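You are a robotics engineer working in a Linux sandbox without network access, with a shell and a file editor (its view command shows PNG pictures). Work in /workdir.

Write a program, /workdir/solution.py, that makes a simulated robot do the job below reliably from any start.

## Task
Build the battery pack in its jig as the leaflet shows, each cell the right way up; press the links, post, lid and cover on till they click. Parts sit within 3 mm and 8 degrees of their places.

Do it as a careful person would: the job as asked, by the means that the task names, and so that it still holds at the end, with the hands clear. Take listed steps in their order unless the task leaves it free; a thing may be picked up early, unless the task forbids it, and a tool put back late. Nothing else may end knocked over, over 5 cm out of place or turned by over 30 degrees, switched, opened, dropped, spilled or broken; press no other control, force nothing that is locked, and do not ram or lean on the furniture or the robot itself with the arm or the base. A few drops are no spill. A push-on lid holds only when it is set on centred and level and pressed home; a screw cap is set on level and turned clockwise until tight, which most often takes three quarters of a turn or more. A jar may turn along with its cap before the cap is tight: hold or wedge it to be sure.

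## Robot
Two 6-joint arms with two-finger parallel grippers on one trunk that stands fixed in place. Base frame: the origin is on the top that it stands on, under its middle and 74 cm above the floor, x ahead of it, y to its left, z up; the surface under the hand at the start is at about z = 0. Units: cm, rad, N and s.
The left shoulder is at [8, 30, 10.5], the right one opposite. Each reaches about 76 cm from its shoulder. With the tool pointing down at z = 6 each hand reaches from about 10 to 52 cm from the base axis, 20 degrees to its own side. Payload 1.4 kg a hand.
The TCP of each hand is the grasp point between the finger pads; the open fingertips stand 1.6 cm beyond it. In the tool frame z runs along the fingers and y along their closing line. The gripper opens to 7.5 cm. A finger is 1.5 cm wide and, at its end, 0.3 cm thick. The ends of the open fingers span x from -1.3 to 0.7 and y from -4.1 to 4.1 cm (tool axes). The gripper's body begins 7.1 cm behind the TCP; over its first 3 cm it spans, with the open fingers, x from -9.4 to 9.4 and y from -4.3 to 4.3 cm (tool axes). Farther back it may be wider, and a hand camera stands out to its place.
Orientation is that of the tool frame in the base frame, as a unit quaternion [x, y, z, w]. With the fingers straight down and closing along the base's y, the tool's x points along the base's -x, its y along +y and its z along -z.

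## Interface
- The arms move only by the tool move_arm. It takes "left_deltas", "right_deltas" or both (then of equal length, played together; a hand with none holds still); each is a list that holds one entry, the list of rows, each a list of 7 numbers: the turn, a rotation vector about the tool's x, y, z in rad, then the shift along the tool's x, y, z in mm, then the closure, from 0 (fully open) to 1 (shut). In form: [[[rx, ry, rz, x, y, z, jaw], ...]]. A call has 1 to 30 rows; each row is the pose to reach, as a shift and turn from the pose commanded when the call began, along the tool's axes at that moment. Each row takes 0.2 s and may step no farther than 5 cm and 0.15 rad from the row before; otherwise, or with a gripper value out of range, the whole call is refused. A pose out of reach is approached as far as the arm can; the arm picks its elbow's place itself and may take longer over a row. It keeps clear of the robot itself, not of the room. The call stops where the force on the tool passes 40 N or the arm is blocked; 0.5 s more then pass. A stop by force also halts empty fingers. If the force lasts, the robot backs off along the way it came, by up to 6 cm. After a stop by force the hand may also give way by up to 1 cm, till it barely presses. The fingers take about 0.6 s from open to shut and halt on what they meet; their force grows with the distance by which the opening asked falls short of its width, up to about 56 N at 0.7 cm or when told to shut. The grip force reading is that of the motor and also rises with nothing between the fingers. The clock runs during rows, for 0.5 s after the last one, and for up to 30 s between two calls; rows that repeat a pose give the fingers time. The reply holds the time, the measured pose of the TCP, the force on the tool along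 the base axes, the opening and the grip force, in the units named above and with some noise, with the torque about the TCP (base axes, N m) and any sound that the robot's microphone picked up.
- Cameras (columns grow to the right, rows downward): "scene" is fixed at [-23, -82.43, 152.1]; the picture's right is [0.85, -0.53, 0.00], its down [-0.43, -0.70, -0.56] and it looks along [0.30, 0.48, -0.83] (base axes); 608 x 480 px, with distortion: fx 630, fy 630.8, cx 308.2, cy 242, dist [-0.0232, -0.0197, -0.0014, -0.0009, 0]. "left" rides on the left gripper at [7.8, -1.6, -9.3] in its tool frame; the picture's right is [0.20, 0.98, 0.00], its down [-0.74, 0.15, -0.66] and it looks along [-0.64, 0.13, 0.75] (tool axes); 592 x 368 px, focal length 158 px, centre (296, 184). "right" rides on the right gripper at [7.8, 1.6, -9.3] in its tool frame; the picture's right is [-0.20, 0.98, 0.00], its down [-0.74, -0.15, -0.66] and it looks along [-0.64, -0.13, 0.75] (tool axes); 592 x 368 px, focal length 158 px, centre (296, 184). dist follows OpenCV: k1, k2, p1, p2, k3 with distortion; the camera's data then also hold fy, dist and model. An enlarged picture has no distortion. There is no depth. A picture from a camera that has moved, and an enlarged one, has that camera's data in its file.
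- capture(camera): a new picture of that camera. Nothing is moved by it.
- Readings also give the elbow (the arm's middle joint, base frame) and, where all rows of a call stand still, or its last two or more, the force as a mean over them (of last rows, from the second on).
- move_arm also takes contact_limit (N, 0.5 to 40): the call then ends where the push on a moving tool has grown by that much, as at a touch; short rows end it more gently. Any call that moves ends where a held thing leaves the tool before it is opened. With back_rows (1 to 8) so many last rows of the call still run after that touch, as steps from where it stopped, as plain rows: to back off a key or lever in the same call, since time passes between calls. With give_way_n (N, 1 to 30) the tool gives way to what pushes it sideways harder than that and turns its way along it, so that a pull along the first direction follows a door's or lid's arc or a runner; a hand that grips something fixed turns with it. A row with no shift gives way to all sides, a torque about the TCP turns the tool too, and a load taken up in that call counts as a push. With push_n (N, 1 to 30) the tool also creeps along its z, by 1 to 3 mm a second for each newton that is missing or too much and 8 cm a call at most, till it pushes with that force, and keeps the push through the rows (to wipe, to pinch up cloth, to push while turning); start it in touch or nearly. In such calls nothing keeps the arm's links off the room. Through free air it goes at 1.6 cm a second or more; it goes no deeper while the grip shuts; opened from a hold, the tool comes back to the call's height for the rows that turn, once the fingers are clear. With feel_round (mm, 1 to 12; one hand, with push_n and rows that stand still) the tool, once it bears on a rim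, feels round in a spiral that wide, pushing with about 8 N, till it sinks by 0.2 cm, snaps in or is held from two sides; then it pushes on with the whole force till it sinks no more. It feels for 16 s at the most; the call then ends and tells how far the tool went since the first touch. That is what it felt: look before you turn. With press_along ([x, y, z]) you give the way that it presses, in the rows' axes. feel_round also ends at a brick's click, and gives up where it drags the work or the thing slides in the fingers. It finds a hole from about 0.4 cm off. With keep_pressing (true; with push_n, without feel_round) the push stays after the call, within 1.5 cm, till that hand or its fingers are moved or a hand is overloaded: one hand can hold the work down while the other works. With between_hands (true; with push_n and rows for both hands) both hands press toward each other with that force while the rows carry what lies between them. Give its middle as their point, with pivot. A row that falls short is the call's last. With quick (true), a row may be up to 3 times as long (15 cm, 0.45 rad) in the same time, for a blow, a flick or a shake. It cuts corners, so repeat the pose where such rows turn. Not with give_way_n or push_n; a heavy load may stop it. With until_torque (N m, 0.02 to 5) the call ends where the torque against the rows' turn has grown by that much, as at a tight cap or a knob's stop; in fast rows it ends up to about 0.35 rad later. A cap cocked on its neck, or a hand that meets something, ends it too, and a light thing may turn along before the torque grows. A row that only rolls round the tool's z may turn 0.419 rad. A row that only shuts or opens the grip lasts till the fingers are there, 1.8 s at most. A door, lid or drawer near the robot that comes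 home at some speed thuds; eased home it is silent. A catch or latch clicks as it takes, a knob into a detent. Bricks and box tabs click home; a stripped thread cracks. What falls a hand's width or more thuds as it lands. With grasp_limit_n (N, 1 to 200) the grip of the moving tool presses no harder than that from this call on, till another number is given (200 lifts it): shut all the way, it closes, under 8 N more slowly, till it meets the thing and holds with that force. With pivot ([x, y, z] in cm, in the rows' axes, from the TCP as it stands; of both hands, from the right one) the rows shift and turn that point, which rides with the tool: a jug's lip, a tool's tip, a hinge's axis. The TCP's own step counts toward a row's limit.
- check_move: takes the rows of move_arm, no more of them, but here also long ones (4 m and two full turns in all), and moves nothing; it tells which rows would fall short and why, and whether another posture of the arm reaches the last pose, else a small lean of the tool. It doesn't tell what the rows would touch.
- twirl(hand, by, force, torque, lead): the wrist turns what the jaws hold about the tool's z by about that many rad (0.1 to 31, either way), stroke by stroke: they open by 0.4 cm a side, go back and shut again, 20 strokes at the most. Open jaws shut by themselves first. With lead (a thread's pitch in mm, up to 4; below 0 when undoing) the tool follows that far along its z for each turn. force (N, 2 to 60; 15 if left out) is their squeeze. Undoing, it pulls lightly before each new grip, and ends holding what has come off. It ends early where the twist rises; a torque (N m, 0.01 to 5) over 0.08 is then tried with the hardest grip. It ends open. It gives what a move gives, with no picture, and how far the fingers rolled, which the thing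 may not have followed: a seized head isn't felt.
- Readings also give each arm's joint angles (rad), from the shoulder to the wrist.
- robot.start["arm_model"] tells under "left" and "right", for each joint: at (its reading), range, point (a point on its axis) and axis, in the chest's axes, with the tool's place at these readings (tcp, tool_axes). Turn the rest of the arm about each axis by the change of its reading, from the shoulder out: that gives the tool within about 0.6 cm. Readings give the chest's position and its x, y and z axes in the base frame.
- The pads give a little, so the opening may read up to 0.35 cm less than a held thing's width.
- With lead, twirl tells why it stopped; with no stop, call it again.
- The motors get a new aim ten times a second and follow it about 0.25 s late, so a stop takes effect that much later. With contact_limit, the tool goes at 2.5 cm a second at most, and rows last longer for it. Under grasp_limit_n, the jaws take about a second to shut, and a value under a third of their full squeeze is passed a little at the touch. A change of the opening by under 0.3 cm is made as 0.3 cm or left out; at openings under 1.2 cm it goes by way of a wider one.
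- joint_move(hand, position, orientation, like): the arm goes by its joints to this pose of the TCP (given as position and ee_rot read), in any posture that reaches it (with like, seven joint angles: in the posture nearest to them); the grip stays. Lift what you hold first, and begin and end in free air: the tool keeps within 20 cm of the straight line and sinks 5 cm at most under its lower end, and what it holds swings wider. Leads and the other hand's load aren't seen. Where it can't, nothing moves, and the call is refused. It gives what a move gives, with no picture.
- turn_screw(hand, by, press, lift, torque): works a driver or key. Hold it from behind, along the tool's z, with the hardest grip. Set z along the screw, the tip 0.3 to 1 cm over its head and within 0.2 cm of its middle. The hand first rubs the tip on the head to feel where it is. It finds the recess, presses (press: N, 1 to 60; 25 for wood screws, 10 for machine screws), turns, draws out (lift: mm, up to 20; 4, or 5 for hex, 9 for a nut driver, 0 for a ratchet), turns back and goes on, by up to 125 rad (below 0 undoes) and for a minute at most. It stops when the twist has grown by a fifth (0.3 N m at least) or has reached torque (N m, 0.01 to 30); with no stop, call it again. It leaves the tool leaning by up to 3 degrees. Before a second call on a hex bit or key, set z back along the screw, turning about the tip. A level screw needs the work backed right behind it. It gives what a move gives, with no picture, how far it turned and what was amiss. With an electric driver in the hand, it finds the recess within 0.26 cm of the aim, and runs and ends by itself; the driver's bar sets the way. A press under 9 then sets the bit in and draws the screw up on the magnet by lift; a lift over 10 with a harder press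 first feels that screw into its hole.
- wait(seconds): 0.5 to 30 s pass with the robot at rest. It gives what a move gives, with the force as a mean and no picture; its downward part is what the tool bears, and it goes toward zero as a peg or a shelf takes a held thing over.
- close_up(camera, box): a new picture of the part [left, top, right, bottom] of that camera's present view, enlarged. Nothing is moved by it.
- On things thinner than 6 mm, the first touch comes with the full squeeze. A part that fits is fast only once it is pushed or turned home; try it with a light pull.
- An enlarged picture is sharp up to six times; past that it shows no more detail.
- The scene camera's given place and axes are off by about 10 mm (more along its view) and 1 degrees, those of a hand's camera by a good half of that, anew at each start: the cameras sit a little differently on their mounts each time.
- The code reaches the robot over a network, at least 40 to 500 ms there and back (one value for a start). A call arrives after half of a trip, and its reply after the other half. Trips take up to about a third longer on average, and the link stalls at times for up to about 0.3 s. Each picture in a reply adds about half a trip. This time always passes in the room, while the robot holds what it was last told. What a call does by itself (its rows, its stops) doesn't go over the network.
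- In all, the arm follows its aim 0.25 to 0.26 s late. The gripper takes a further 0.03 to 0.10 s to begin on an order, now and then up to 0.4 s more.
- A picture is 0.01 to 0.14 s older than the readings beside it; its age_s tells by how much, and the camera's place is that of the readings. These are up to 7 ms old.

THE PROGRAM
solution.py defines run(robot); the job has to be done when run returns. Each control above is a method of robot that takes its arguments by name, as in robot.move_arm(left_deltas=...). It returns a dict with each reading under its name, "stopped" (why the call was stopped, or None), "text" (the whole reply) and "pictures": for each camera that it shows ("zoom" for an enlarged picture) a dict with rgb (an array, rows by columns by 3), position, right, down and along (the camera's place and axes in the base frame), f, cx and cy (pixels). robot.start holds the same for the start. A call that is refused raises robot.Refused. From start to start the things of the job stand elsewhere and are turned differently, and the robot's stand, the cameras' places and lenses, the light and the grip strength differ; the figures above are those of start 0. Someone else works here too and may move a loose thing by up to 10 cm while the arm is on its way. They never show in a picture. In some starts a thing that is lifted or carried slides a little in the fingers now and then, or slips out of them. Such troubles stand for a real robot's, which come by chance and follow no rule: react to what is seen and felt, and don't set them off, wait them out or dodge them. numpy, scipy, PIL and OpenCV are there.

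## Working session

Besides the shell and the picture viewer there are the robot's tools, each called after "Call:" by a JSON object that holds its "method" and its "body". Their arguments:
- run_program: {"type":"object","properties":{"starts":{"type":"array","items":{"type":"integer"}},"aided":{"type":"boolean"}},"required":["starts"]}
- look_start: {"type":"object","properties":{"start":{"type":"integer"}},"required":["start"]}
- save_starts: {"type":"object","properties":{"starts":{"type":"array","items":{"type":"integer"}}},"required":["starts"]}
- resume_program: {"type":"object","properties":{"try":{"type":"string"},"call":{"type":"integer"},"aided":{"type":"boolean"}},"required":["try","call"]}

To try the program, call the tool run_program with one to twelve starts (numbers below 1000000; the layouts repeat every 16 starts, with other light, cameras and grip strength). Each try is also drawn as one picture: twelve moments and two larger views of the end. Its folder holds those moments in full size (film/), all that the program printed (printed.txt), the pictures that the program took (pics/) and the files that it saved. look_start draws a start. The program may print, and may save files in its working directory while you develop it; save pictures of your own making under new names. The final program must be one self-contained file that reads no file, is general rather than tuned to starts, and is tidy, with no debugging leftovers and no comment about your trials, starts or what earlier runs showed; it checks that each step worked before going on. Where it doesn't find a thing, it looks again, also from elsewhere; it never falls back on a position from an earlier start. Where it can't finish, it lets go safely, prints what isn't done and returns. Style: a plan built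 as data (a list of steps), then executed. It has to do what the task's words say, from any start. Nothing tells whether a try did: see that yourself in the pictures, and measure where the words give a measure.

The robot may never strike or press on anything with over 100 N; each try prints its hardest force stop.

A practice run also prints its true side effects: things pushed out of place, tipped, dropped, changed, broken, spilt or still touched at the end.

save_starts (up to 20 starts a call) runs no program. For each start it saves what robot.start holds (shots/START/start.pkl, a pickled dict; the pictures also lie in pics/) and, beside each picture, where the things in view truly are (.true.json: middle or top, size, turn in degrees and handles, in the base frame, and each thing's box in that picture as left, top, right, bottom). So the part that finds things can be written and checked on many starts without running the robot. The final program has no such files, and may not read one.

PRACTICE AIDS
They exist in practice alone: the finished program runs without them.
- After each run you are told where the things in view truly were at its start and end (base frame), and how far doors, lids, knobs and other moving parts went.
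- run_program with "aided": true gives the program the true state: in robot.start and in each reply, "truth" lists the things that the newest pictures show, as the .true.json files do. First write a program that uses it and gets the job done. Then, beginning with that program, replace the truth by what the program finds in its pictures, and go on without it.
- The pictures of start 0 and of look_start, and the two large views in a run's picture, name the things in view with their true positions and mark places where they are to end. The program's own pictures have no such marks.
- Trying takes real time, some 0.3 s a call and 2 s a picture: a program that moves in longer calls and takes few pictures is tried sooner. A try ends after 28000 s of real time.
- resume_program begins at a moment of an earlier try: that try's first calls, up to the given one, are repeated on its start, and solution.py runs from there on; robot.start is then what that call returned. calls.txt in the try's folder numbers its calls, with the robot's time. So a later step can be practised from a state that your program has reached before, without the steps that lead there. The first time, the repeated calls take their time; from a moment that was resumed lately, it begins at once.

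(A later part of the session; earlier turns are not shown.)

```bash
cd /workdir && cat src/f_sight.py src/g_ground.py
```

```text
# ---------------------------------------------------------------- finding and measuring

VIEW = np.array([592, 368])
POCKET_FLOOR = 0.3


@dataclass
class Sighting:
    """One fit of a thing to a picture, and what the filter needs to learn from it."""
    pose: np.ndarray
    edges: float
    paint: float
    evidence: tuple

    @property
    def merit(self):
        return self.edges + 0.5 * self.paint

    @property
    def good(self):
        return self.edges > 0.62 and self.paint > -0.1 and self.merit > 0.85


def alike(kind, first, second, turn=0.3, way=0.8):
    steps = offset(first @ kind.twins, second)
    return bool(((length(steps[:, :3]) < turn) & (length(steps[:, 3:]) < way)).any())


class Sight:
    """What is known about the bench, and the ways of looking that keep it up to date."""

    def __init__(self, robot):
        self.robot = robot
        self.arms = [Arm(robot, side) for side in SIDES]
        self.things = [Thing(kind) for kind in KINDS for _ in range(kind.count)]
        self.belief = Belief(self.arms, self.things)

    def all(self, kind):
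        return [thing for thing in self.things if thing.kind is kind]

    def one(self, kind):
        return self.all(kind)[0]

    def known(self):
        return [thing for thing in self.things if thing.pose is not None]

    def missing(self, kind):
        return [thing for thing in self.all(kind) if thing.pose is None]

    def placed(self, arm, things):
        back = inverse(arm.eye())
        return [(thing.shape, back @ thing.place()) for thing in things]

    def others(self, arm, thing):
        return self.placed(arm, [other for other in self.known() if other is not thing])

    def picture(self, arm, around=None, bare=False):
        """A picture of the arm's camera, enlarged around some points of the table if they are given."""
        self.belief.forget_play(arm)
        if around is None:
            data = self.robot.capture(camera=arm.side)["pictures"][arm.side]
        else:
            points = carry(inverse(arm.eye()), around)
            pixels = np.clip(158.1 * points[:, :2] / np.maximum(points[:, 2:], 2) + VIEW / 2, 0, VIEW)
            half = VIEW / 2 * np.clip(((np.ptp(pixels, axis=0) + 12) / VIEW).max() * 1.1, 1 / 6, 1)
            middle = np.clip((pixels.min(0) + pixels.max(0)) / 2, half, VIEW - half)
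            frame = [int(round(edge)) for edge in (*(middle - half), *(middle + half))]
            data = self.robot.close_up(camera=arm.side, box=frame)["pictures"]["zoom"]
        picture = Picture(data, arm.balance, arm.table)
        if not bare:
            solids = finger_solids(arm.gap, -6.9) + [GRIPPER_BODY]
            picture.covered = picture.mask([(solids, inverse(arm.mount()))], 1 + picture.focal / 200)
        return picture

    def close_picture(self, arm, thing, margin):
        corners = carry(thing.place(), thing.shape.corners)
        return self.picture(arm, (corners[:, None] + margin * grid([-1, 1], [-1, 1], [0])).reshape(-1, 3))

    def calibrate(self, arm):
        """Learns the camera's colours from the grey gripper and the table, and its place from the fingers."""
        arm.open_to(FULL_GAP)
        tint = tints(self.robot.capture(camera=arm.side)["pictures"][arm.side]["rgb"])
        grey, table = (np.median(part.reshape(-1, 3), 0) for part in (tint[320:360, 270:320], tint[:150]))
        arm.balance, arm.table = np.r_[grey[:2], table[2]], (table - grey)[:2]
        fingers = Thing(Kind("fingers", Shape(*finger_solids(arm.gap))))
        fingers.pose, fingers.holder = EYE, arm
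        picture = self.picture(arm, carry(arm.place(), grid([0], [-6, 6], [2.5, -2])), bare=True)
        sighting = max((self.measure(arm, picture, fingers, []) for _ in range(3)), key=lambda one: one.merit)
        if sighting.edges < 0.7:
            raise Trouble(f"the {arm.side} camera does not show its fingers clearly")
        self.belief.learn(*sighting.evidence)

    def measure(self, arm, picture, thing, others=None):
        shape = thing.shape
        others = self.others(arm, thing) if others is None else others
        expected, slopes, spread = self.belief.expect(arm, thing)
        chosen = picture.unhidden(shape, expected, shape.spots, others, itself=False)
        best = None
        for attempt in range(3):
            start = expected
            if attempt != (picture.blur(shape, expected, spread) > 3):
                start = picture.climb(shape, expected[None], np.linalg.cholesky(spread)[None], chosen)[0][0]
            pose, information, edges = picture.fit(shape, start, expected, spread, others)
            match, whole = picture.paint_match(shape, pose, picture.unhidden(shape, pose, shape.spots, others))
            step = offset(expected, pose)
            likely = step @ np.linalg.solve(spread, step) < 45
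            sighting = Sighting(pose, edges * likely, match / max(whole, 1), (slopes, spread, step, information))
            best = max(best or sighting, sighting, key=lambda one: one.merit)
            if best.edges > 0.8 or (attempt and best.paint < 0):
                break
        return best

    def look(self, arm, thing, picture=None, edges=1.0):
        """Measures a thing that should be about where it is thought to be; tells whether it is.
        Of a thing that is sure to be there, that share of its edges will do, whatever its paint."""
        if picture is None:
            picture = self.close_picture(arm, thing, np.sqrt(np.trace(self.belief.expect(arm, thing)[2][3:, 3:])))
        sighting = self.measure(arm, picture, thing)
        seen = sighting.good or sighting.edges > edges
        if seen:
            self.belief.learn(*sighting.evidence)
        return seen

    def refit(self, arm, thing, pose, doubts):
        """Measures a thing that is sure to be near a pose, allowing it more and more likely turns and shifts."""
        thing.pose, tried = pose, []
        picture = self.close_picture(arm, thing, 0.7)
        for number, (turns, shifts) in enumerate(doubts):
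            self.unsure(thing, pose, turns, shifts)
            sighting = self.measure(arm, picture, thing)
            tried.append((sighting.merit - 0.06 * number, number, sighting))
            if sighting.good or sighting.edges > 0.7:
                break
        _, number, sighting = max(tried)
        self.unsure(thing, pose, *doubts[number])
        if sighting.edges > 0.45:
            self.belief.learn(*sighting.evidence)
        return sighting

    def in_view(self, arm, picture, thing):
        """The share of the thing's near side that the picture can show, and how well its paint matches there."""
        shape, pose = thing.shape, inverse(arm.eye()) @ thing.place()
        spots = carry(pose, shape.spots)
        front = (spots * (shape.normals @ pose[:3, :3].T)).sum(1) < 0
        pixels = picture.project(spots)
        shown = front & picture.inside(pixels) & ~picture.covered[picture.index(pixels)] & (spots[:, 2] > 1)
        shown[shown] = picture.unhidden(shape, pose, shape.spots[shown], self.others(arm, thing), itself=False)
        match, whole = picture.paint_match(shape, pose, shown)
        return shown.sum() / front.sum(), match / max(whole, 1)

    def tied(self, arm):
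        """Whether the arm knows where it stands among the things found so far."""
        return min((np.trace(self.belief.expect(arm, thing)[2][3:, 3:]) for thing in self.known()), default=0) < 0.7

    def pockets(self, kind):
        """The floors of the pockets in which such things are laid out."""
        holder = self.one(RACK if kind is CELL else STAND)
        if kind not in (CELL, SENSOR) or holder.pose is None:
            return np.zeros((0, 3))
        return carry(holder.pose, np.array([[x, y, POCKET_FLOOR] for x, y in (POCKETS if kind is CELL else [(0, 0)])]))

    def guesses(self, arm, picture, kind, starts, slack):
        """The likeliest poses near these for a thing not yet known, going by paint alone."""
        eye, some = arm.eye(), slice(None, None, 2)
        steps = np.array([np.kron(np.eye(2), pose[:3, :3].T) * [0, 0, 0.25, slack, slack, 0] for pose in starts])
        poses, matches = picture.climb(kind.shape, inverse(eye) @ starts, steps, some, 24, 7)
        shares = matches / np.maximum(picture.paint_match(kind.shape, poses, some)[1], 1)
        found = []
        for index in np.argsort(-shares * np.abs(matches) ** 0.5):
            pose = eye @ poses[index]
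            if shares[index] > 0.1 and len(found) < 3 and not any(alike(kind, pose, other) for other in found):
                found += [] if self.taken(arm, kind, pose) else [pose]
        return found

    def taken(self, arm, kind, pose):
        """Whether a known thing could be the one that the arm sees at this pose."""
        for other in self.known():
            if other.kind is kind:
                away = carry(inverse(other.place()) @ pose, kind.shape.middle[None])[0] - kind.shape.middle
                if away @ np.linalg.solve(self.belief.expect(arm, other)[2][3:, 3:] + 0.25 * np.eye(3), away) < 10:
                    return True
        return False

    def unsure(self, thing, pose, turns, shifts):
        """Gives a thing a pose, with likely errors along its holder's axes."""
        spread = doubt(pose, turns, shifts)
        if len(thing.kind.twins) > 2:
            spread[Z] = spread[:, Z] = 0
        thing.pose = pose
        self.belief.restart(thing, spread)

    def lay(self, thing, pose):
        """Takes a thing to be loose, and about at this pose."""
        thing.holder = None
        perched = 1 + 10 * (carry(pose, thing.shape.corners)[:, Z].min() > POCKET_FLOOR + 0.3)
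        self.unsure(thing, pose, (0.004 * perched, 0.004 * perched, 0.12), (0.5, 0.5, 0.03 * perched))

    def identify(self, arm, picture, thing, spot, *hunches):
        """Tries to make out a missing thing about a spot on the table; tells whether it did."""
        kind, tried = thing.kind, []
        pockets = [pocket for pocket in self.pockets(kind) if length(pocket[:2] - spot[:2]) < 1.5]
        if pockets:
            starts, slack = shift(*pockets[0]) @ kind.rests[:-1], 0.15
        else:
            starts, slack = shift(*spot[:2]) @ kind.lies, 0.5 + 0.1 * kind.shape.radius
        guesses = self.guesses(arm, picture, kind, starts, slack)
        for pose in [*hunches, *(pose for pose in guesses if not any(alike(kind, pose, hunch) for hunch in hunches))]:
            self.lay(thing, pose)
            sighting = self.measure(arm, picture, thing)
            if sighting.good and self.in_view(arm, picture, thing)[0] > 0.45:
                tried.append((sighting, pose))
        thing.pose = None
        if tried:
            sighting, pose = max(tried, key=lambda one: one[0].merit)
            if not self.taken(arm, thing.kind, arm.eye() @ sighting.pose):
                self.lay(thing, pose)
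                self.belief.learn(*sighting.evidence)
        return thing.pose is not None

    def blobs(self, arm, picture, kind, paints):
        """Points on the table for each patch of these paints that could be such a thing and that
        no known thing explains, nearest first."""
        plain_paint = kind.paint in ("steel", "black", "metal")
        alike_things = [thing for thing in self.known() if plain_paint or set(paints) & set(thing.shape.paints)]
        grow = 1 + picture.focal / 100
        explained = picture.mask([(shape.solids, pose) for shape, pose in self.placed(arm, alike_things)], grow)
        mask = np.uint8(np.any([picture.score(paint) > 0 for paint in paints], 0) & ~explained)
        count, labels, stats, _ = cv2.connectedComponentsWithStats(cv2.morphologyEx(mask, cv2.MORPH_CLOSE, disc(1)))
        eye, found = arm.eye(), []
        for label in np.flatnonzero(stats[1:, cv2.CC_STAT_AREA] > picture.focal ** 2 / 2500) + 1:
            patch = np.uint8(labels == label)
            rays = picture.rays(np.argwhere(patch)[:, ::-1]) @ eye[:3, :3].T
            if (unit(rays)[:, Z] > -0.3).any():
                continue
            depths = (kind.shape.middle[Z] * 1.3 - eye[Z, 3]) / rays[:, Z]
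            points = eye[:3, 3] + rays * depths[:, None]
            size = ((depths / picture.focal) ** 2 / length(rays)).sum() / (kind.shape.spot_area * len(kind.shape.spots))
            rim = (cv2.dilate(patch, disc(grow + 3)) > cv2.dilate(patch, disc(grow))) & ~picture.covered
            on_table = ((picture.off_table < 3) | (picture.score("wood") > 0) | explained)[rim].sum() / max(rim.sum(), 1)
            if 0.05 < size < (2 if kind is CELL else 0.7) and on_table > 0.35 and length(points.mean(0) - eye[:3, 3]) < 56:
                found.append(points)
        return sorted(found, key=lambda points: length(points.mean(0) - eye[:3, 3]))

    def find_all(self, arm, picture, kind):
        """Makes out the missing things of a kind that a close picture shows."""
        eye = arm.eye()
        for pocket in sorted(self.pockets(kind), key=lambda point: length(point - eye[:3, 3])):
            shown = picture.inside(picture.project(carry(inverse(eye), pocket + kind.shape.corners))).all()
            if shown and self.missing(kind) and not self.taken(arm, kind, shift(*pocket)):
                self.identify(arm, picture, self.missing(kind)[0], pocket)
        lookalikes = kind is SENSOR and any(self.missing(other) for other in (STAND, LINK, CELL))
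        for points in self.blobs(arm, picture, kind, kind.clues):
            in_pocket = length(self.pockets(kind)[:, :2] - points.mean(0)[:2]).min(initial=9) < 2
            if self.missing(kind) and not in_pocket and not lookalikes:
                self.identify(arm, picture, self.missing(kind)[0], points.mean(0))

    def discover(self, arm, picture):
        """Takes a close look at whatever in a whole picture could be a missing thing."""
        for kind in KINDS:
            spots = []
            for _ in range(6):
                blobs = self.blobs(arm, picture, kind, kind.clues) if self.missing(kind) else []
                blobs = [points for points in blobs if all(length(points.mean(0) - spot) > 2 for spot in spots)]
                if not blobs:
                    break
                spots.append(blobs[0].mean(0))
                margin = grid([-1, 1], [-1, 1], [-1, 1]) * (1.2 + 0.1 * kind.shape.radius)
                close = self.picture(arm, (blobs[0][:, None] + margin).reshape(-1, 3))
                for wanted in (kind, CELL, SENSOR)[:3 if kind in (RACK, STAND) else 1]:
                    self.find_all(arm, close, wanted)


# ---------------------------------------------------------------- free space

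CORNER, EXTENT = np.array([-15, -100]), (95, 200)
SQUARES = grid(*map(np.arange, EXTENT)) + CORNER + 0.5
TALL, LOW = 25, 6
TUCKED_RADIUS, TUCKED_HEIGHT = 22, 17
FINE, NEAR, WIDE = range(3)


def distances(arms, spots):
    """How far spots on the table are from each arm's axis."""
    return length(spots[:, None] - np.array([arm.axis() for arm in arms]))


class Ground:
    """How high unknown things may stand on each square of the table: no higher than where a camera saw past."""

    def __init__(self, arms):
        self.heights = np.where(distances(arms, SQUARES).min(1) < TUCKED_RADIUS + 12, TUCKED_HEIGHT - 6, TALL)
        self.pictures = []

    def carve(self, things):
        for arm, joints, picture in self.pictures:
            eye = arm.eye(joints)
            table = cv2.medianBlur(np.uint8(picture.off_table < 3), 5) > 0
            known = picture.mask([(thing.shape.solids, inverse(eye) @ thing.place()) for thing in things], 4)
            bare, low = (cv2.erode(np.uint8(mask & ~picture.covered), disc(2)) > 0 for mask in (table, table | known))
            for level in range(0, TALL, 3):
                points = carry(inverse(eye), np.c_[SQUARES, np.full(len(SQUARES), level)])
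                pixels = picture.project(points)
                shown = picture.inside(pixels) & (points[:, Z] > 1) & (eye[Z, 3] - level > 0.3 * length(points))
                free = shown & (bare if level < LOW else low)[picture.index(pixels)]
                self.heights[free] = np.minimum(self.heights[free], level)
        self.pictures = []


class Relief:
    """The heights of all that stands on the table, by the millimetre, grown by a fine, a near and a wide margin.
    What is unknown is taken to end that much sooner than the cameras have shown."""

    def __init__(self, ground, arms, things, daring):
        ground.carve(things)
        bodies = [carry(thing.place(), solid.corners) for thing in things for solid in thing.shape.solids]
        layer = np.zeros(np.multiply(EXTENT, 10), np.uint8)
        for corners in sorted(bodies, key=lambda corners: corners[:, Z].max()):
            hull = cv2.convexHull(np.int32((corners[:, :2] - CORNER) * 10)[:, ::-1].copy())
            cv2.fillConvexPoly(layer, hull, round(10 * corners[:, Z].max()))
        ground.heights[cv2.dilate(layer[5::10, 5::10].copy(), disc(2)).ravel() > 0] = 0
        self.bare = cv2.erode(np.uint8(ground.heights == 0).reshape(EXTENT), disc(3)).ravel() > 0
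        unknown = ground.heights * (ground.heights > LOW) * (distances(arms, SQUARES).min(1) > 10)
        unknown = cv2.erode(np.uint8(unknown).reshape(EXTENT), disc(daring)).ravel()
        mast = length(SQUARES - np.mean([arm.axis() for arm in arms], 0) + [6, 0]) < 5.5
        unknown = np.uint8(np.where(mast, TALL, unknown)).reshape(EXTENT)
        layer, self.layers = np.maximum(layer, np.kron(unknown, np.full((10, 10), 10, np.uint8))), []
        for margin in (1, 4, 10):
            layer = cv2.dilate(layer, disc(margin))
            self.layers.append(layer)

    def room(self, points, margin):
        """How far the lowest of some points stays above what is under it."""
        layer = self.layers[margin]
        index = np.clip(((points[..., :2] - CORNER) * 10).astype(int), 0, np.subtract(layer.shape, 1))
        return (points[..., Z] - layer[index[..., 0], index[..., 1]] / 10).min(-1)


def finger_points():
    shares = np.linspace(0, 1, 4)[:, None, None]
    rings = np.concatenate([low + shares * (high - low) for low, high in (one.outlines for one in finger_solids(1, -6.3))])
    return np.concatenate([rings.reshape(-1, 3)] + [
        rings[:, side] + share * (rings[:, side + 1] - rings[:, side]) for side in (0, 2) for share in (0.25, 0.5, 0.75)])


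FINGER_POINTS = finger_points()
BODY_POINTS = np.r_[grid(np.linspace(-9.4, 0.9, 7), np.linspace(-4.3, 4.3, 5), [-6.3]),
                    grid([-9.4, -4.4, 0.9], [-4.3, 0, 4.3], [-9, -12, -16]),
                    grid([4, 7.3, 9.7], [-2.9, 0, 2.9], [-9.6, -12.5])]


def spread_fingers(gaps):
    return FINGER_POINTS + np.sign(FINGER_POINTS) * [0, 1, 0] * (np.reshape(gaps, (-1, 1, 1)) - 1) / 2


def hand_points(arm, joints, gaps):
    """Points on the fingers, and on the gripper's body, the camera and the wrist."""
    tools, gaps = arm.place(joints), np.reshape(gaps, (-1, 1, 1))
    body = BODY_POINTS + np.sign(BODY_POINTS) * [0, 1, 0] * np.maximum(gaps / 2 - 1.3, 0) * (BODY_POINTS[:, Z:] > -7)
    elbow, pitch, wrist = (pose[:, :3, 3] for pose in arm.foot(arm.errors) @ np.array(links(arm.side, joints)[:3]))
    forearm = np.stack([wrist, pitch, 0.7 * pitch + 0.3 * elbow], 1) - [0, 0, 3.5]
    forearm[..., Z] += TALL * (forearm[..., Z] > TUCKED_HEIGHT + 4)
    return carry(tools, spread_fingers(gaps)), np.concatenate([carry(tools, body), forearm], 1)


def column_room(side, joints, points):
    """How far groups of points, in the robot's own axes, stay from an arm's foot, shoulder and upper arm."""
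    hub = (shoulder(side) @ spin(Z, joints[..., 0]) @ shift(2))[..., None, :3, 3]
    upper = unit(links(side, joints)[0][..., None, :3, 3] - hub)
    along = np.clip(((points - hub) * upper).sum(-1, keepdims=True), 0, UPPER_ARM)
    foot = np.hypot(length(points[..., :2] - shoulder(side)[:2, 3]), np.maximum(points[..., Z] - 5, 0))
    return np.min([foot - 3.8, length(points - hub) - 4.5, length(points - hub - along * upper) - 2.4], (0, -1))


def own_room(arm, joints, gaps):
    """How far the hand stays from where the robot would stop it short of its own arm."""
    solid = np.r_[grid(np.linspace(-9.4, -0.2, 5), np.linspace(-4.8, 4.8, 5), [-7.1, -9, -12]),
                  carry(camera_mount(arm.side), grid([-1.6, 0, 1.6], [-2, 0, 2], [-0.2, 0.6]))]
    tools = forward(arm.side, joints)
    return column_room(arm.side, joints, np.concatenate([carry(tools, spread_fingers(gaps)), carry(tools, solid)], 1))
```

```bash
cd /workdir && cat src/h_planner.py src/j_plan.py
```

```text
# ---------------------------------------------------------------- planning

OPEN_TO_TAKE, OPEN_TO_LEAVE = 1.5, 0.6
RETREAT = 3.0
STOP_COST = 5.0
PARKED = -0.55


@dataclass
class Goal:
    """Where a part is to end, and how far above that it may be let go."""
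    pose: np.ndarray
    drops: tuple = (0.0,)


@dataclass
class Move:
    """An arm's next errand: to take a thing, or to leave it at a pose (final, or a stop on the way)."""
    arm: Arm
    thing: Thing
    grasp: Grasp
    tool: np.ndarray
    target: np.ndarray = None
    drop: float = 0.0
    final: bool = False


def raised(arm, joints, height):
    """A posture lifted till the tool is that high: straight up as far as that goes, then by the shoulder
    or, from close to the arm's axis, toward the tucked posture."""
    pose = arm.place(joints)
    for posture in arm.joints_for(shift(z=np.linspace(0, max(height - pose[Z, 3], 0), 12)) @ pose):
        if joint_room(posture) < min(0.1, joint_room(joints) - 1e-6):
            break
        joints = posture
    if length(pose[:2, 3] - arm.axis()) > TUCKED_RADIUS:
        postures = joints - np.outer(np.arange(0, min(1.0, joints[1] - LOWEST[1] - 0.1), 0.01), np.eye(6)[1])
    else:
        postures = np.linspace(joints, np.r_[tucked(arm, heading_of(arm, joints))[:5], joints[5]], 40)
    high = arm.place(postures)[:, Z, 3] > height - 0.01
    return postures[high.argmax() if high.any() else -1]


def tucked(arm, heading):
    return backward(arm.side, over_table(arm.side, heading, TUCKED_RADIUS, TUCKED_HEIGHT))


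def heading_of(arm, joints):
    return float(np.clip(-SIDES[arm.side] * joints[0], -1.3, 1.25))


class Planner:
    """Chooses arms, grasps, stops and routes for the bench as it is known just now."""

    def __init__(self, arms, relief, failures):
        self.arms, self.relief, self.failures = arms, relief, failures

    def robot_room(self, arm, joints, gaps, points):
        """How far the hand stays from its own arm and from the other, which is parked."""
        other = self.arms[arm is self.arms[0]]
        across = column_room(other.side, tucked(other, PARKED), carry(inverse(other.foot(other.errors)), points))
        return np.minimum(own_room(arm, joints, gaps), across - 2.0)

    def tool_costs(self, arm, tools, gaps, lift):
        """How awkward each tool pose is, coming down from that far above; infinite where it will not do."""
        costs = np.full(tools.shape[:-2], np.inf)
        some = (np.abs(tools[..., Z, Y]) < 0.12) & (tools[..., Z, Z] < -0.3)
        joints = arm.joints_for(np.stack([tools[some], shift(z=lift) @ tools[some]]))
        room = joint_room(joints).min(0)
        some[some], joints, room = room > 0.07, joints[:, room > 0.07], room[room > 0.07]
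        if not some.any():
            return costs
        tools, gaps = tools[some], np.broadcast_to(gaps, some.shape)[some]
        fingers, body = hand_points(arm, joints[0], gaps)
        under, aside = self.relief.room(fingers, FINE), np.full(len(gaps), np.inf)
        close = distances(self.arms, tools[:, :2, 3]).min(1) < 20
        if close.any():
            points = np.concatenate([fingers[close], body[close]], 1)
            aside[close] = np.min([self.robot_room(arm, each, gaps[close], points) for each in joints[:, close]], 0)
        failed = sum(length(tools[:, :3] * [8, 8, 8, 1] - move.tool[:3] * [8, 8, 8, 1]).max(1) < 2
                     for move in self.failures if move.arm is arm)
        costs[some] = (np.where((under > -0.1) & (aside > 0) & (self.relief.room(body, NEAR) > 0.8), 0, np.inf)
                       + 30 * np.maximum(0.17 - under, 0) + 0.7 * (self.relief.room(fingers, NEAR) < 0.12)
                       + 3 * np.maximum(1.5 - aside, 0) ** 2 + np.clip(2.3 - self.relief.room(body, WIDE), 0, 2)
                       + 40 * np.maximum(0.3 - room, 0) ** 2 + 4 * (1 + tools[:, Z, Z]) + 2 * failed ** 2)
        return costs

    def fits(self, arm, tool, gap):
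        return np.isfinite(self.tool_costs(arm, tool[None], gap, RETREAT)[0])

    def hold_costs(self, holds, kind, poses, openings=(OPEN_TO_TAKE,), lift=RETREAT):
        """For each pose of a part and each hold (an arm and a grasp): the least cost, and the tool's pose for it."""
        costs, tools = [], []
        for arm, some in itertools.groupby(holds, key=lambda hold: hold[0]):
            chosen = [grasp for _, grasp in some]
            options = poses[:, None, None] @ kind.twins[:, None] @ np.array([grasp.pose for grasp in chosen])
            widths = np.array([grasp.width for grasp in chosen])
            each = np.max([self.tool_costs(arm, options, widths + opening, lift) for opening in openings], 0)
            costs.append(each.min(1))
            tools.append(np.take_along_axis(options, each.argmin(1)[:, None, :, None, None], 1)[:, 0])
        return np.concatenate(costs, 1), np.concatenate(tools, 1)

    def hover(self, kind, pose):
        """How far above this pose a part is clear of all around it."""
        return max(0.9 - self.relief.room(carry(pose, np.r_[kind.shape.corners, kind.shape.spots]) * [1, 1, 0], NEAR)
                   - carry(pose, kind.shape.corners)[:, Z].min(), 1.2)

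    def stops(self, kind, rests):
        """Groups of poses on free table at which a part can be set down, one group for each spot."""
        reach = distances(self.arms, SQUARES).min(1)
        spots = SQUARES[self.relief.bare & (reach < 48) & (reach > 16) & (SQUARES[:, X] > 14)]
        around = grid(*[np.linspace(-1, 1, 13)] * 2, [0])
        around = around[length(around) <= 1] * (kind.shape.radius + 0.5)
        spots = spots[self.relief.room(np.c_[spots, np.zeros(len(spots))][:, None] + around, WIDE) == 0]
        lies, groups = np.concatenate([kind.turned(rest) for rest in rests]), []
        while len(spots):
            spot = spots[np.argmin(distances(self.arms, spots).max(1))]
            spots = spots[length(spots - spot) > (6 if len(lies) > 2 else 3.5)]
            groups.append(shift(*spot) @ lies)
        return groups

    def stop_move(self, arm, stops):
        """The cheapest of these stops for the thing that an arm holds, if one will do."""
        grasp = Grasp(inverse(arm.held.pose), arm.width, 0)
        costs, tools = self.hold_costs([(arm, grasp)], arm.held.kind, stops)
        if np.isfinite(costs.min()):
            return Move(arm, arm.held, grasp, tools[costs.argmin(), 0], stops[costs.argmin()])

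    def any_stop(self, arm):
        """A move that rids an arm of what it holds, if need be from a little above the table."""
        stops = np.concatenate(self.stops(arm.held.kind, arm.held.kind.rests) or [[EYE]])
        for drop in (0.0, 0.5, 1.0):
            move = self.stop_move(arm, shift(z=drop) @ stops)
            if move:
                return move
        raise Trouble("there is no room on the table")

    def next_move(self, things, goal):
        """The first move on the cheapest way for one of these like things to the goal, if there is a way."""
        kind, held = things[0].kind, isinstance(things[0].holder, Arm)
        holds = [(arm, grasp) for arm in self.arms for grasp in kind.grasps]
        if held:
            arm = things[0].holder
            holds.append((arm, Grasp(inverse(things[0].pose), arm.width, 0)))
            taking, take_tools = np.r_[[np.inf] * (len(holds) - 1), 0][None], None
        else:
            places = np.array([thing.place() for thing in things])
            taking, take_tools = self.hold_costs(holds, kind, places)
        own = np.array([grasp.cost for _, grasp in holds])
        lift = max(self.hover(kind, goal.pose) - min(goal.drops), RETREAT)
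        ends = [self.hold_costs(holds, kind, shift(z=[drop]) @ goal.pose, (0, OPEN_TO_LEAVE), max(lift - drop, RETREAT))
                for drop in goal.drops]
        ending = np.concatenate([costs + drop for (costs, _), drop in zip(ends, goal.drops)])
        to_go = ending.min(0)
        for rests, bearable in ((kind.rests[:kind.parks], STOP_COST + 1), (kind.rests, 8 * STOP_COST)):
            groups = self.stops(kind, rests) if len(rests) and (taking + own + to_go).min() > bearable else []
            if groups:
                stops = np.concatenate(groups)
                stopping = np.concatenate([self.hold_costs(holds, kind, group)[0] for group in groups])
                regrasps = np.where(np.arange(len(holds)) < len(holds) - held, own, np.inf)
                for _ in range(4):
                    by_stop = stopping + STOP_COST + (stopping + regrasps + to_go).min(1, keepdims=True)
                    to_go = np.minimum(to_go, by_stop.min(0))
        totals = taking + own + to_go
        which, hold = np.unravel_index(totals.argmin(), totals.shape)
        if not np.isfinite(totals.min()):
            return None
        arm, grasp = holds[hold]
        if not held:
            return Move(arm, things[which], grasp, take_tools[which, hold])
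        if ending[:, hold].min() == to_go[hold]:
            end = ending[:, hold].argmin()
            return Move(arm, things[0], grasp, ends[end][1][0, hold], goal.pose, goal.drops[end], True)
        return self.stop_move(arm, stops[by_stop[:, hold].argmin()][None])

    def route_cost(self, arm, stations):
        """How much of a route passes close to something; infinite if it passes too close."""
        joints = np.concatenate([np.linspace(start, end, int(np.abs(end - start).max() / 0.025) + 2)
                                 for start, end in zip(stations, stations[1:])])
        points = list(hand_points(arm, joints, arm.gap))
        if arm.held:
            points.append(carry(arm.place(joints) @ arm.held.pose, arm.held.shape.corners))
        points = np.concatenate(points, 1)
        near, wide = (self.relief.room(points, margin) for margin in (NEAR, WIDE))
        aside = self.robot_room(arm, joints, arm.gap, points)
        if near.min() < 0.6 or aside.min() < -0.1:
            return np.inf
        return np.clip(2 - np.minimum(wide, aside), 0, 2).sum() + 0.01 * len(joints)

    def route(self, arm, end):
        """Stations from where the arm is to a posture: up, across and down, or else drawn in close to its own axis."""
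        start, routes = arm.joints, []
        for height in (11, 14, 17, 21):
            first, last = raised(arm, start, height), raised(arm, end, height)
            routes.append([first, last])
        for height in (14, 17):
            first, last = raised(arm, start, height), raised(arm, end, height)
            routes.append([first, *(tucked(arm, heading_of(arm, joints)) for joints in (first, last)), last])
        costs = [self.route_cost(arm, stations) + 0.1 * number for number, stations in enumerate(routes)]
        if not np.isfinite(min(costs)):
            raise Trouble("the way is blocked")
        stations = [start, *routes[np.argmin(costs)], end]
        return [one for before, one in zip(stations, stations[1:]) if np.abs(one - before).max() > 1e-6] or [end]


# ---------------------------------------------------------------- the plan

HOLE_FLOOR, CELL_TOP = 0.3, 4.6
PLUS_UP = [hole for number, hole in enumerate(HOLES) if number % 4 in (1, 2)]
MINUS_UP = [hole for hole in HOLES if hole not in PLUS_UP]
CELL_DROPS = (0.0, 1.45, 1.8)

PLAN = [
    Step("base into the jig", BASE, JIG, shift(z=0.4), entered=0.35),
    Step("heat sensor into its hole", SENSOR, BASE, shift(*SENSOR_HOLE, 1.2), entered=1.0, drops=(0.0, 0.7)),
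    *[Step(f"plus-up cell {number}", CELL, BASE, shift(*hole, HOLE_FLOOR), entered=1.9, drops=CELL_DROPS)
      for number, hole in enumerate(PLUS_UP, 1)],
    *[Step(f"minus-up cell {number}", CELL, BASE, shift(*hole, CELL_TOP) @ FLIPPED, entered=1.9, drops=CELL_DROPS)
      for number, hole in enumerate(MINUS_UP, 1)],
    *[Step(f"link {number}", LINK, BASE, shift(*fin, CELL_TOP), entered=0.45, clicks=True)
      for number, fin in enumerate(LINK_FINS, 1)],
    Step("terminal post", POST, BASE, shift(*POST_FIN, CELL_TOP), entered=0.45, clicks=True),
    Step("lid", LID, BASE, shift(z=2.4), entered=0.4, clicks=True),
    Step("contact cover", COVER, LID, shift(*POST_FIN, 4.85), entered=0.6, clicks=True),
]


def run(robot):
    builder, to_do = Builder(robot), list(PLAN)
    try:
        builder.begin()
        while to_do:
            builder.accomplish(to_do[0])
            to_do.pop(0)
    except (Trouble, Hopeless, robot.Refused) as trouble:
        print(f"Stopped: {trouble}. Not done: {', '.join(step.name for step in to_do)}.")
    builder.finish()
```

```bash
cd /workdir && cat src/i_skills.py
```

```text
# ---------------------------------------------------------------- doing the work

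# Looks over the bench, as (heading, radius, height, roll): the ring is always taken, the rest while things are missing.
RING = [(heading, TUCKED_RADIUS, TUCKED_HEIGHT, 0) for heading in (1.25, 0.65, 0.05, -0.55)]
FARTHER = [(0.95, 32, 15, 0), (0.35, 32, 15, 0), (-0.25, 32, 15, 0), (-0.85, 28, 15, 0),
           (0.1, 38, 14, 1.5), (0.7, 38, 14, -1.5), (0.9, 22, 17, 1.7), (-0.2, 22, 17, -1.7)]
INWARD = [(heading, 17, 12.5, 0, -0.22) for heading in (1.2, 0.6, 0.0, -0.6)]
# Where a part that sticks on its way in is tried next, aside from its line.
PECKS = [(0, 0), (0, 0), (0.17, 0), (-0.17, 0), (0, 0.17), (0, -0.17), (0.2, 0.2), (-0.2, -0.2), (0.2, -0.2), (-0.2, 0.2)]
ATTEMPTS, MOST_DARING = 24, 5
HARDEST_PUSH = 33


@dataclass
class Step:
    """Sets a part on its seat, a pose in the axes of the thing that takes it. At the entered height over
    its seat it is past every rim; it is then pressed till it clicks, or let go at one of the drops."""
    name: str
    kind: Kind
    onto: Kind
    seat: np.ndarray
    entered: float
    clicks: bool = False
    drops: tuple = (0.0,)


def nearest_twin(kind, pose, grip, tool):
    """Of the tool poses that hold a part at this pose, the one most like a given one."""
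    options = pose @ kind.twins @ grip
    return options[length(offset(tool, options)[:, :3]).argmin()]


class Builder(Sight):
    """Carries out steps."""

    def __init__(self, robot):
        super().__init__(robot)
        self.ground = Ground(self.arms)
        self.failures, self.daring, self.just_put = [], 0, None
        self.looks = [(arm, look) for looks in (FARTHER, INWARD, RING) for arm in self.arms[::-1] for look in looks]

    def planner(self):
        standing = [thing for thing in self.known() if not isinstance(thing.holder, Arm)]
        return Planner(self.arms, Relief(self.ground, self.arms, standing, self.daring), self.failures)

    def park(self, arm):
        if np.abs(arm.joints - tucked(arm, PARKED)).max() > 0.1:
            arm.follow(self.planner().route(arm, tucked(arm, PARKED)))

    def travel(self, arm, joints):
        for other in self.arms:
            if other is not arm:
                self.park(other)
        arm.follow(self.planner().route(arm, joints))

    def view(self, arm):
        """Takes in all that the camera shows: landmarks, things that have gone, things that were missing."""
        picture = self.picture(arm)
        self.ground.pictures.append((arm, arm.joints, picture))
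        distances = {thing: length(thing.middle() - arm.eye()[:3, 3]) for thing in self.known()}
        for thing, distance in distances.items():
            if thing.kind is not CELL and distance < 60 and self.in_view(arm, picture, thing)[0] > 0.5:
                if not self.tied(arm):
                    self.look(arm, thing)
                elif not thing.kind.grasps and distance < 45:
                    self.look(arm, thing, picture)
        if self.tied(arm):
            for thing in [thing for thing, distance in distances.items() if thing.loose and distance < 30]:
                share, paint = self.in_view(arm, picture, thing)
                if share > 0.7 and paint < 0.1:
                    self.find_again(arm, thing)
            self.discover(arm, picture)

    def look_again(self, spot):
        """Lines up every look of both arms, first those toward a spot."""
        looks = [(arm, look) for arm in self.arms for look in RING + FARTHER + INWARD]
        middles = [carry(over_table(arm.side, *look), np.array([[-9, 0, look[2]]]))[0] for arm, look in looks]
        self.looks = [looks[index] for index in np.argsort(length(middles - spot * [1, 1, 0]))]

    def lose(self, thing):
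        self.look_again(thing.middle())
        thing.pose = thing.holder = None

    def find_again(self, arm, thing):
        """Measures a loose thing afresh; it counts as missing if it is not about where it was."""
        pose, middle, picture = thing.pose, thing.middle(), self.close_picture(arm, thing, 1.0)
        thing.pose = None
        if not self.identify(arm, picture, thing, middle, pose):
            self.look_again(middle)
        return thing.pose is not None

    def begin(self):
        for arm in self.arms:
            arm.follow([tucked(arm, PARKED / 2)])
        for arm in self.arms[::-1]:
            self.calibrate(arm)
            arm.open_to(0)
            for heading, *_ in RING:
                arm.follow([tucked(arm, heading)])
                self.view(arm)
        self.search(*KINDS)

    def search(self, *kinds):
        """Works through the looks that are lined up while a thing of these kinds is missing."""
        for _ in range(len(self.looks)):
            if not any(self.missing(kind) for kind in kinds):
                return
            arm, look = self.looks.pop(0)
            with contextlib.suppress(Trouble):
                arm.open_to(0)
                self.travel(arm, backward(arm.side, over_table(arm.side, *look)))
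                self.view(arm)

    def take(self, move):
        """Picks a thing up, unless a look from above shows that the plan no longer fits."""
        arm, thing, grasp = move.arm, move.thing, move.grasp
        arm.open_to(min(arm.gap, grasp.width + OPEN_TO_TAKE))
        self.travel(arm, raised(arm, arm.joints_for(move.tool), move.tool[Z, 3] + 7))
        arm.open_to(grasp.width + OPEN_TO_TAKE)
        self.view(arm)
        if thing.pose is None or length(thing.middle() - move.tool[:3, 3]) > thing.shape.radius + 3:
            return
        if not self.find_again(arm, thing):
            return self.view(arm)
        tool = nearest_twin(thing.kind, thing.place(), grasp.pose, move.tool)
        step = offset(move.tool, tool)
        if length(step[:3]) > 0.4 or length(step[3:]) > 3 or not self.planner().fits(arm, tool, grasp.width + OPEN_TO_TAKE):
            return
        arm.follow([arm.joints_for(shift(z=RETREAT) @ tool)])
        if not (arm.feel_down(tool) and arm.reach(tool, 0.16)):
            raise Trouble(f"the fingers met something on their way to the {thing.kind.name}")
        arm.open_to(0)
        if abs(arm.gap - grasp.width) > 0.5:
            arm.open_to(grasp.width + OPEN_TO_TAKE)
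            raise Trouble(f"the fingers missed the {thing.kind.name}")
        slip = nudge(offset(arm.place(), tool) * [0, 1, 0, 1, 0, 1])
        arm.held, arm.width, thing.holder, thing.pose = thing, grasp.width, arm, slip @ inverse(grasp.pose)
        arm.rise(RETREAT)
        self.look_in_hand(arm)

    def look_in_hand(self, arm):
        """Measures how the held thing sits in the fingers, between which it may have slid and turned."""
        self.refit(arm, arm.held, arm.held.pose,
                   [((0.02, turn, 0.02), (way, 0.05, way)) for turn, way in ((0.05, 0.2), (0.15, 0.45), (0.4, 0.9))])

    @staticmethod
    def let_go(arm):
        arm.held = None
        arm.relax()
        arm.open_to(arm.width + OPEN_TO_LEAVE)
        arm.rise(RETREAT)

    def set_down(self, move):
        """Leaves the held thing on the table."""
        arm, thing = move.arm, move.thing
        self.travel(arm, arm.joints_for(shift(z=RETREAT) @ move.tool))
        self.look_in_hand(arm)
        tool = nearest_twin(thing.kind, move.target, inverse(thing.pose), move.tool)
        arm.slide(shift(z=0.6) @ tool)
        arm.slide(shift(z=-0.25) @ tool, pace=0.3, free=False)
        self.lay(thing, tool @ thing.pose)
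        self.let_go(arm)

    def look_at_pack(self, arm, holder):
        """Measures the thing that takes a part or, if that is hidden, the one under it; tells whether it could."""
        if holder.holder:
            self.belief.loosen(holder, np.diag([0.001] * 3 + [0.02] * 3) ** 2)
        return self.look(arm, holder, edges=0.52) or (holder.holder and self.look_at_pack(arm, holder.holder))

    def insert(self, move, step):
        """Lines the held part up over its seat, guides it in and presses it home, unless a look from
        above shows that the plan no longer fits."""
        arm, thing, holder = move.arm, move.thing, self.one(step.onto)
        hover = self.planner().hover(thing.kind, move.target)
        self.travel(arm, arm.joints_for(shift(z=hover - move.drop) @ move.tool))
        if not self.look_at_pack(arm, holder):
            raise Trouble(f"the {holder.kind.name} does not show clearly")
        self.look_in_hand(arm)
        seat = nearest_twin(thing.kind, holder.place() @ step.seat, inverse(thing.pose), move.tool)
        if length(offset(move.tool, shift(z=move.drop) @ seat) / [0.1, 0.1, 0.1, 0.5, 0.5, 0.5]) > 1:
            return
        arm.clicked = False
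        goal = step.entered if step.clicks else move.drop + 0.12
        if not self.guide_in(arm, seat, hover - 0.5, goal, step.entered) or (step.clicks and not self.press(arm, seat)):
            arm.slide(shift(z=hover) @ seat)
            raise Trouble(f"the {thing.kind.name} does not go home")
        thing.holder, self.just_put = holder, move
        self.unsure(thing, step.seat, (0.02,) * 3, (0.1,) * 3)
        self.let_go(arm)

    def guide_in(self, arm, seat, height, goal, enough):
        """Brings the held part down from one height over its seat to the goal, or at least deep enough.
        Where it sticks, it is lifted a little and tried a bit aside."""
        for aside in PECKS:
            line = shift(*aside) @ seat
            arm.slide(shift(z=height) @ line)
            arm.reach(shift(z=height) @ line, 0.1)
            height = self.ease_down(arm, line, goal, enough)
            if arm.clicked or height <= max(goal, enough):
                return True
            height += 0.5
        return False

    @staticmethod
    def ease_down(arm, seat, goal, enough):
        """Lowers the held part with a light push and a stir where it sticks; gives the height that it came to."""
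        stalls, height = 0, arm.place()[Z, 3] - seat[Z, 3]
        while height > goal and stalls < 1 + (height > enough) and not arm.clicked:
            before, lower = height, shift(z=max(height - 0.8, goal - 0.25)) @ seat
            if stalls:
                arm.lean(lower, stir=0.4)
            else:
                arm.slide(lower, pace=0.4, free=False)
            height = arm.place()[Z, 3] - seat[Z, 3]
            stalls = 0 if before - height > 0.3 else stalls + 1
        return height

    @staticmethod
    def press(arm, seat):
        """Pushes down harder and harder; tells whether something clicked."""
        for depth in np.arange(0.6, 9, 0.6):
            if arm.clicked or arm.push > HARDEST_PUSH:
                break
            arm.lean(shift(z=-depth) @ seat)
        return arm.clicked

    def inspect(self, arm, thing, step):
        """Checks that a part sits on its seat; if not, it counts as loose again."""
        arm.follow([raised(arm, arm.joints, self.just_put.tool[Z, 3] + RETREAT + 3)])
        self.just_put = None
        self.look_at_pack(arm, thing.holder)
        sighting = self.refit(arm, thing, step.seat, [((0.015,) * 3, (0.05, 0.05, way)) for way in (0.2, 1.2)])
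        if not step.clicks and sighting.paint < -0.2:
            self.lose(thing)
            raise Trouble(f"the {thing.kind.name} is not where it was put")
        if not step.clicks and sighting.good and (thing.pose - step.seat)[Z, 3] > min(step.entered, 0.8):
            self.lay(thing, thing.place())
            raise Trouble(f"the {thing.kind.name} sits too high")
        self.unsure(thing, step.seat, (0.005,) * 3, (0.03,) * 3)

    def candidates(self, step):
        """The things that could serve for a step: the one in hand, else one that is in the seat's way, else all loose ones."""
        held = [arm.held for arm in self.arms if arm.held]
        if held:
            return held
        self.search(step.kind, step.onto)
        if self.missing(step.onto):
            return []
        loose = [thing for thing in self.known() if thing.kind is step.kind and thing.loose]
        seat = self.one(step.onto).place() @ step.seat
        return [thing for thing in loose if length((thing.place() - seat)[:2, 3]) < 1.5] or loose

    def rethink(self, step, things):
        """With no way in sight, dares closer to the unknown; then also starts over with the parts."""
        self.daring += 1
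        if self.daring > MOST_DARING:
            raise Hopeless(f"no way was found to get the {step.kind.name} to its place")
        if not things:
            self.look_again(np.array([30, 0, 0]))
        for thing in things if self.daring % 2 == 0 else []:
            if thing.loose:
                self.lose(thing)
            else:
                self.set_down(self.planner().any_stop(thing.holder))

    def advance(self, step):
        """Makes one move toward a step's end; tells whether the step is done."""
        if self.just_put:
            self.inspect(self.just_put.arm, self.just_put.thing, step)
            return True
        things = self.candidates(step)
        move = things and self.planner().next_move(things, Goal(self.one(step.onto).place() @ step.seat, step.drops))
        if not move:
            self.rethink(step, things)
            return False
        try:
            if move.target is None:
                self.take(move)
            elif move.final:
                self.insert(move, step)
            else:
                self.set_down(move)
        except Trouble:
            self.failures.append(move)
            raise
        return False

    def recover(self):
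        """Takes stock after some trouble, and draws the hands back from the work."""
        for arm in self.arms:
            if arm.dropped():
                self.lose(arm.held)
                arm.held = None
            arm.relax()
            if arm.place()[Z, 3] < 10:
                if not arm.held and arm.closure == 1:
                    arm.open_to(arm.gap + OPEN_TO_LEAVE)
                arm.follow([raised(arm, arm.joints, arm.place()[Z, 3] + RETREAT)])

    def accomplish(self, step):
        self.failures, self.daring, troubled = [], 0, False
        for _ in range(ATTEMPTS):
            try:
                if troubled:
                    self.recover()
                troubled = False
                if self.advance(step):
                    return
            except Trouble as trouble:
                print(f"{step.name}: {trouble}")
                troubled = True
        raise Hopeless("too many tries")

    def finish(self):
        """Sets down whatever is still held, and parks both arms."""
        for arm in self.arms:
            with contextlib.suppress(Trouble):
                self.recover()
                if arm.held:
                    self.set_down(self.planner().any_stop(arm))
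        for arm in self.arms:
            with contextlib.suppress(Trouble):
                self.park(arm)
```

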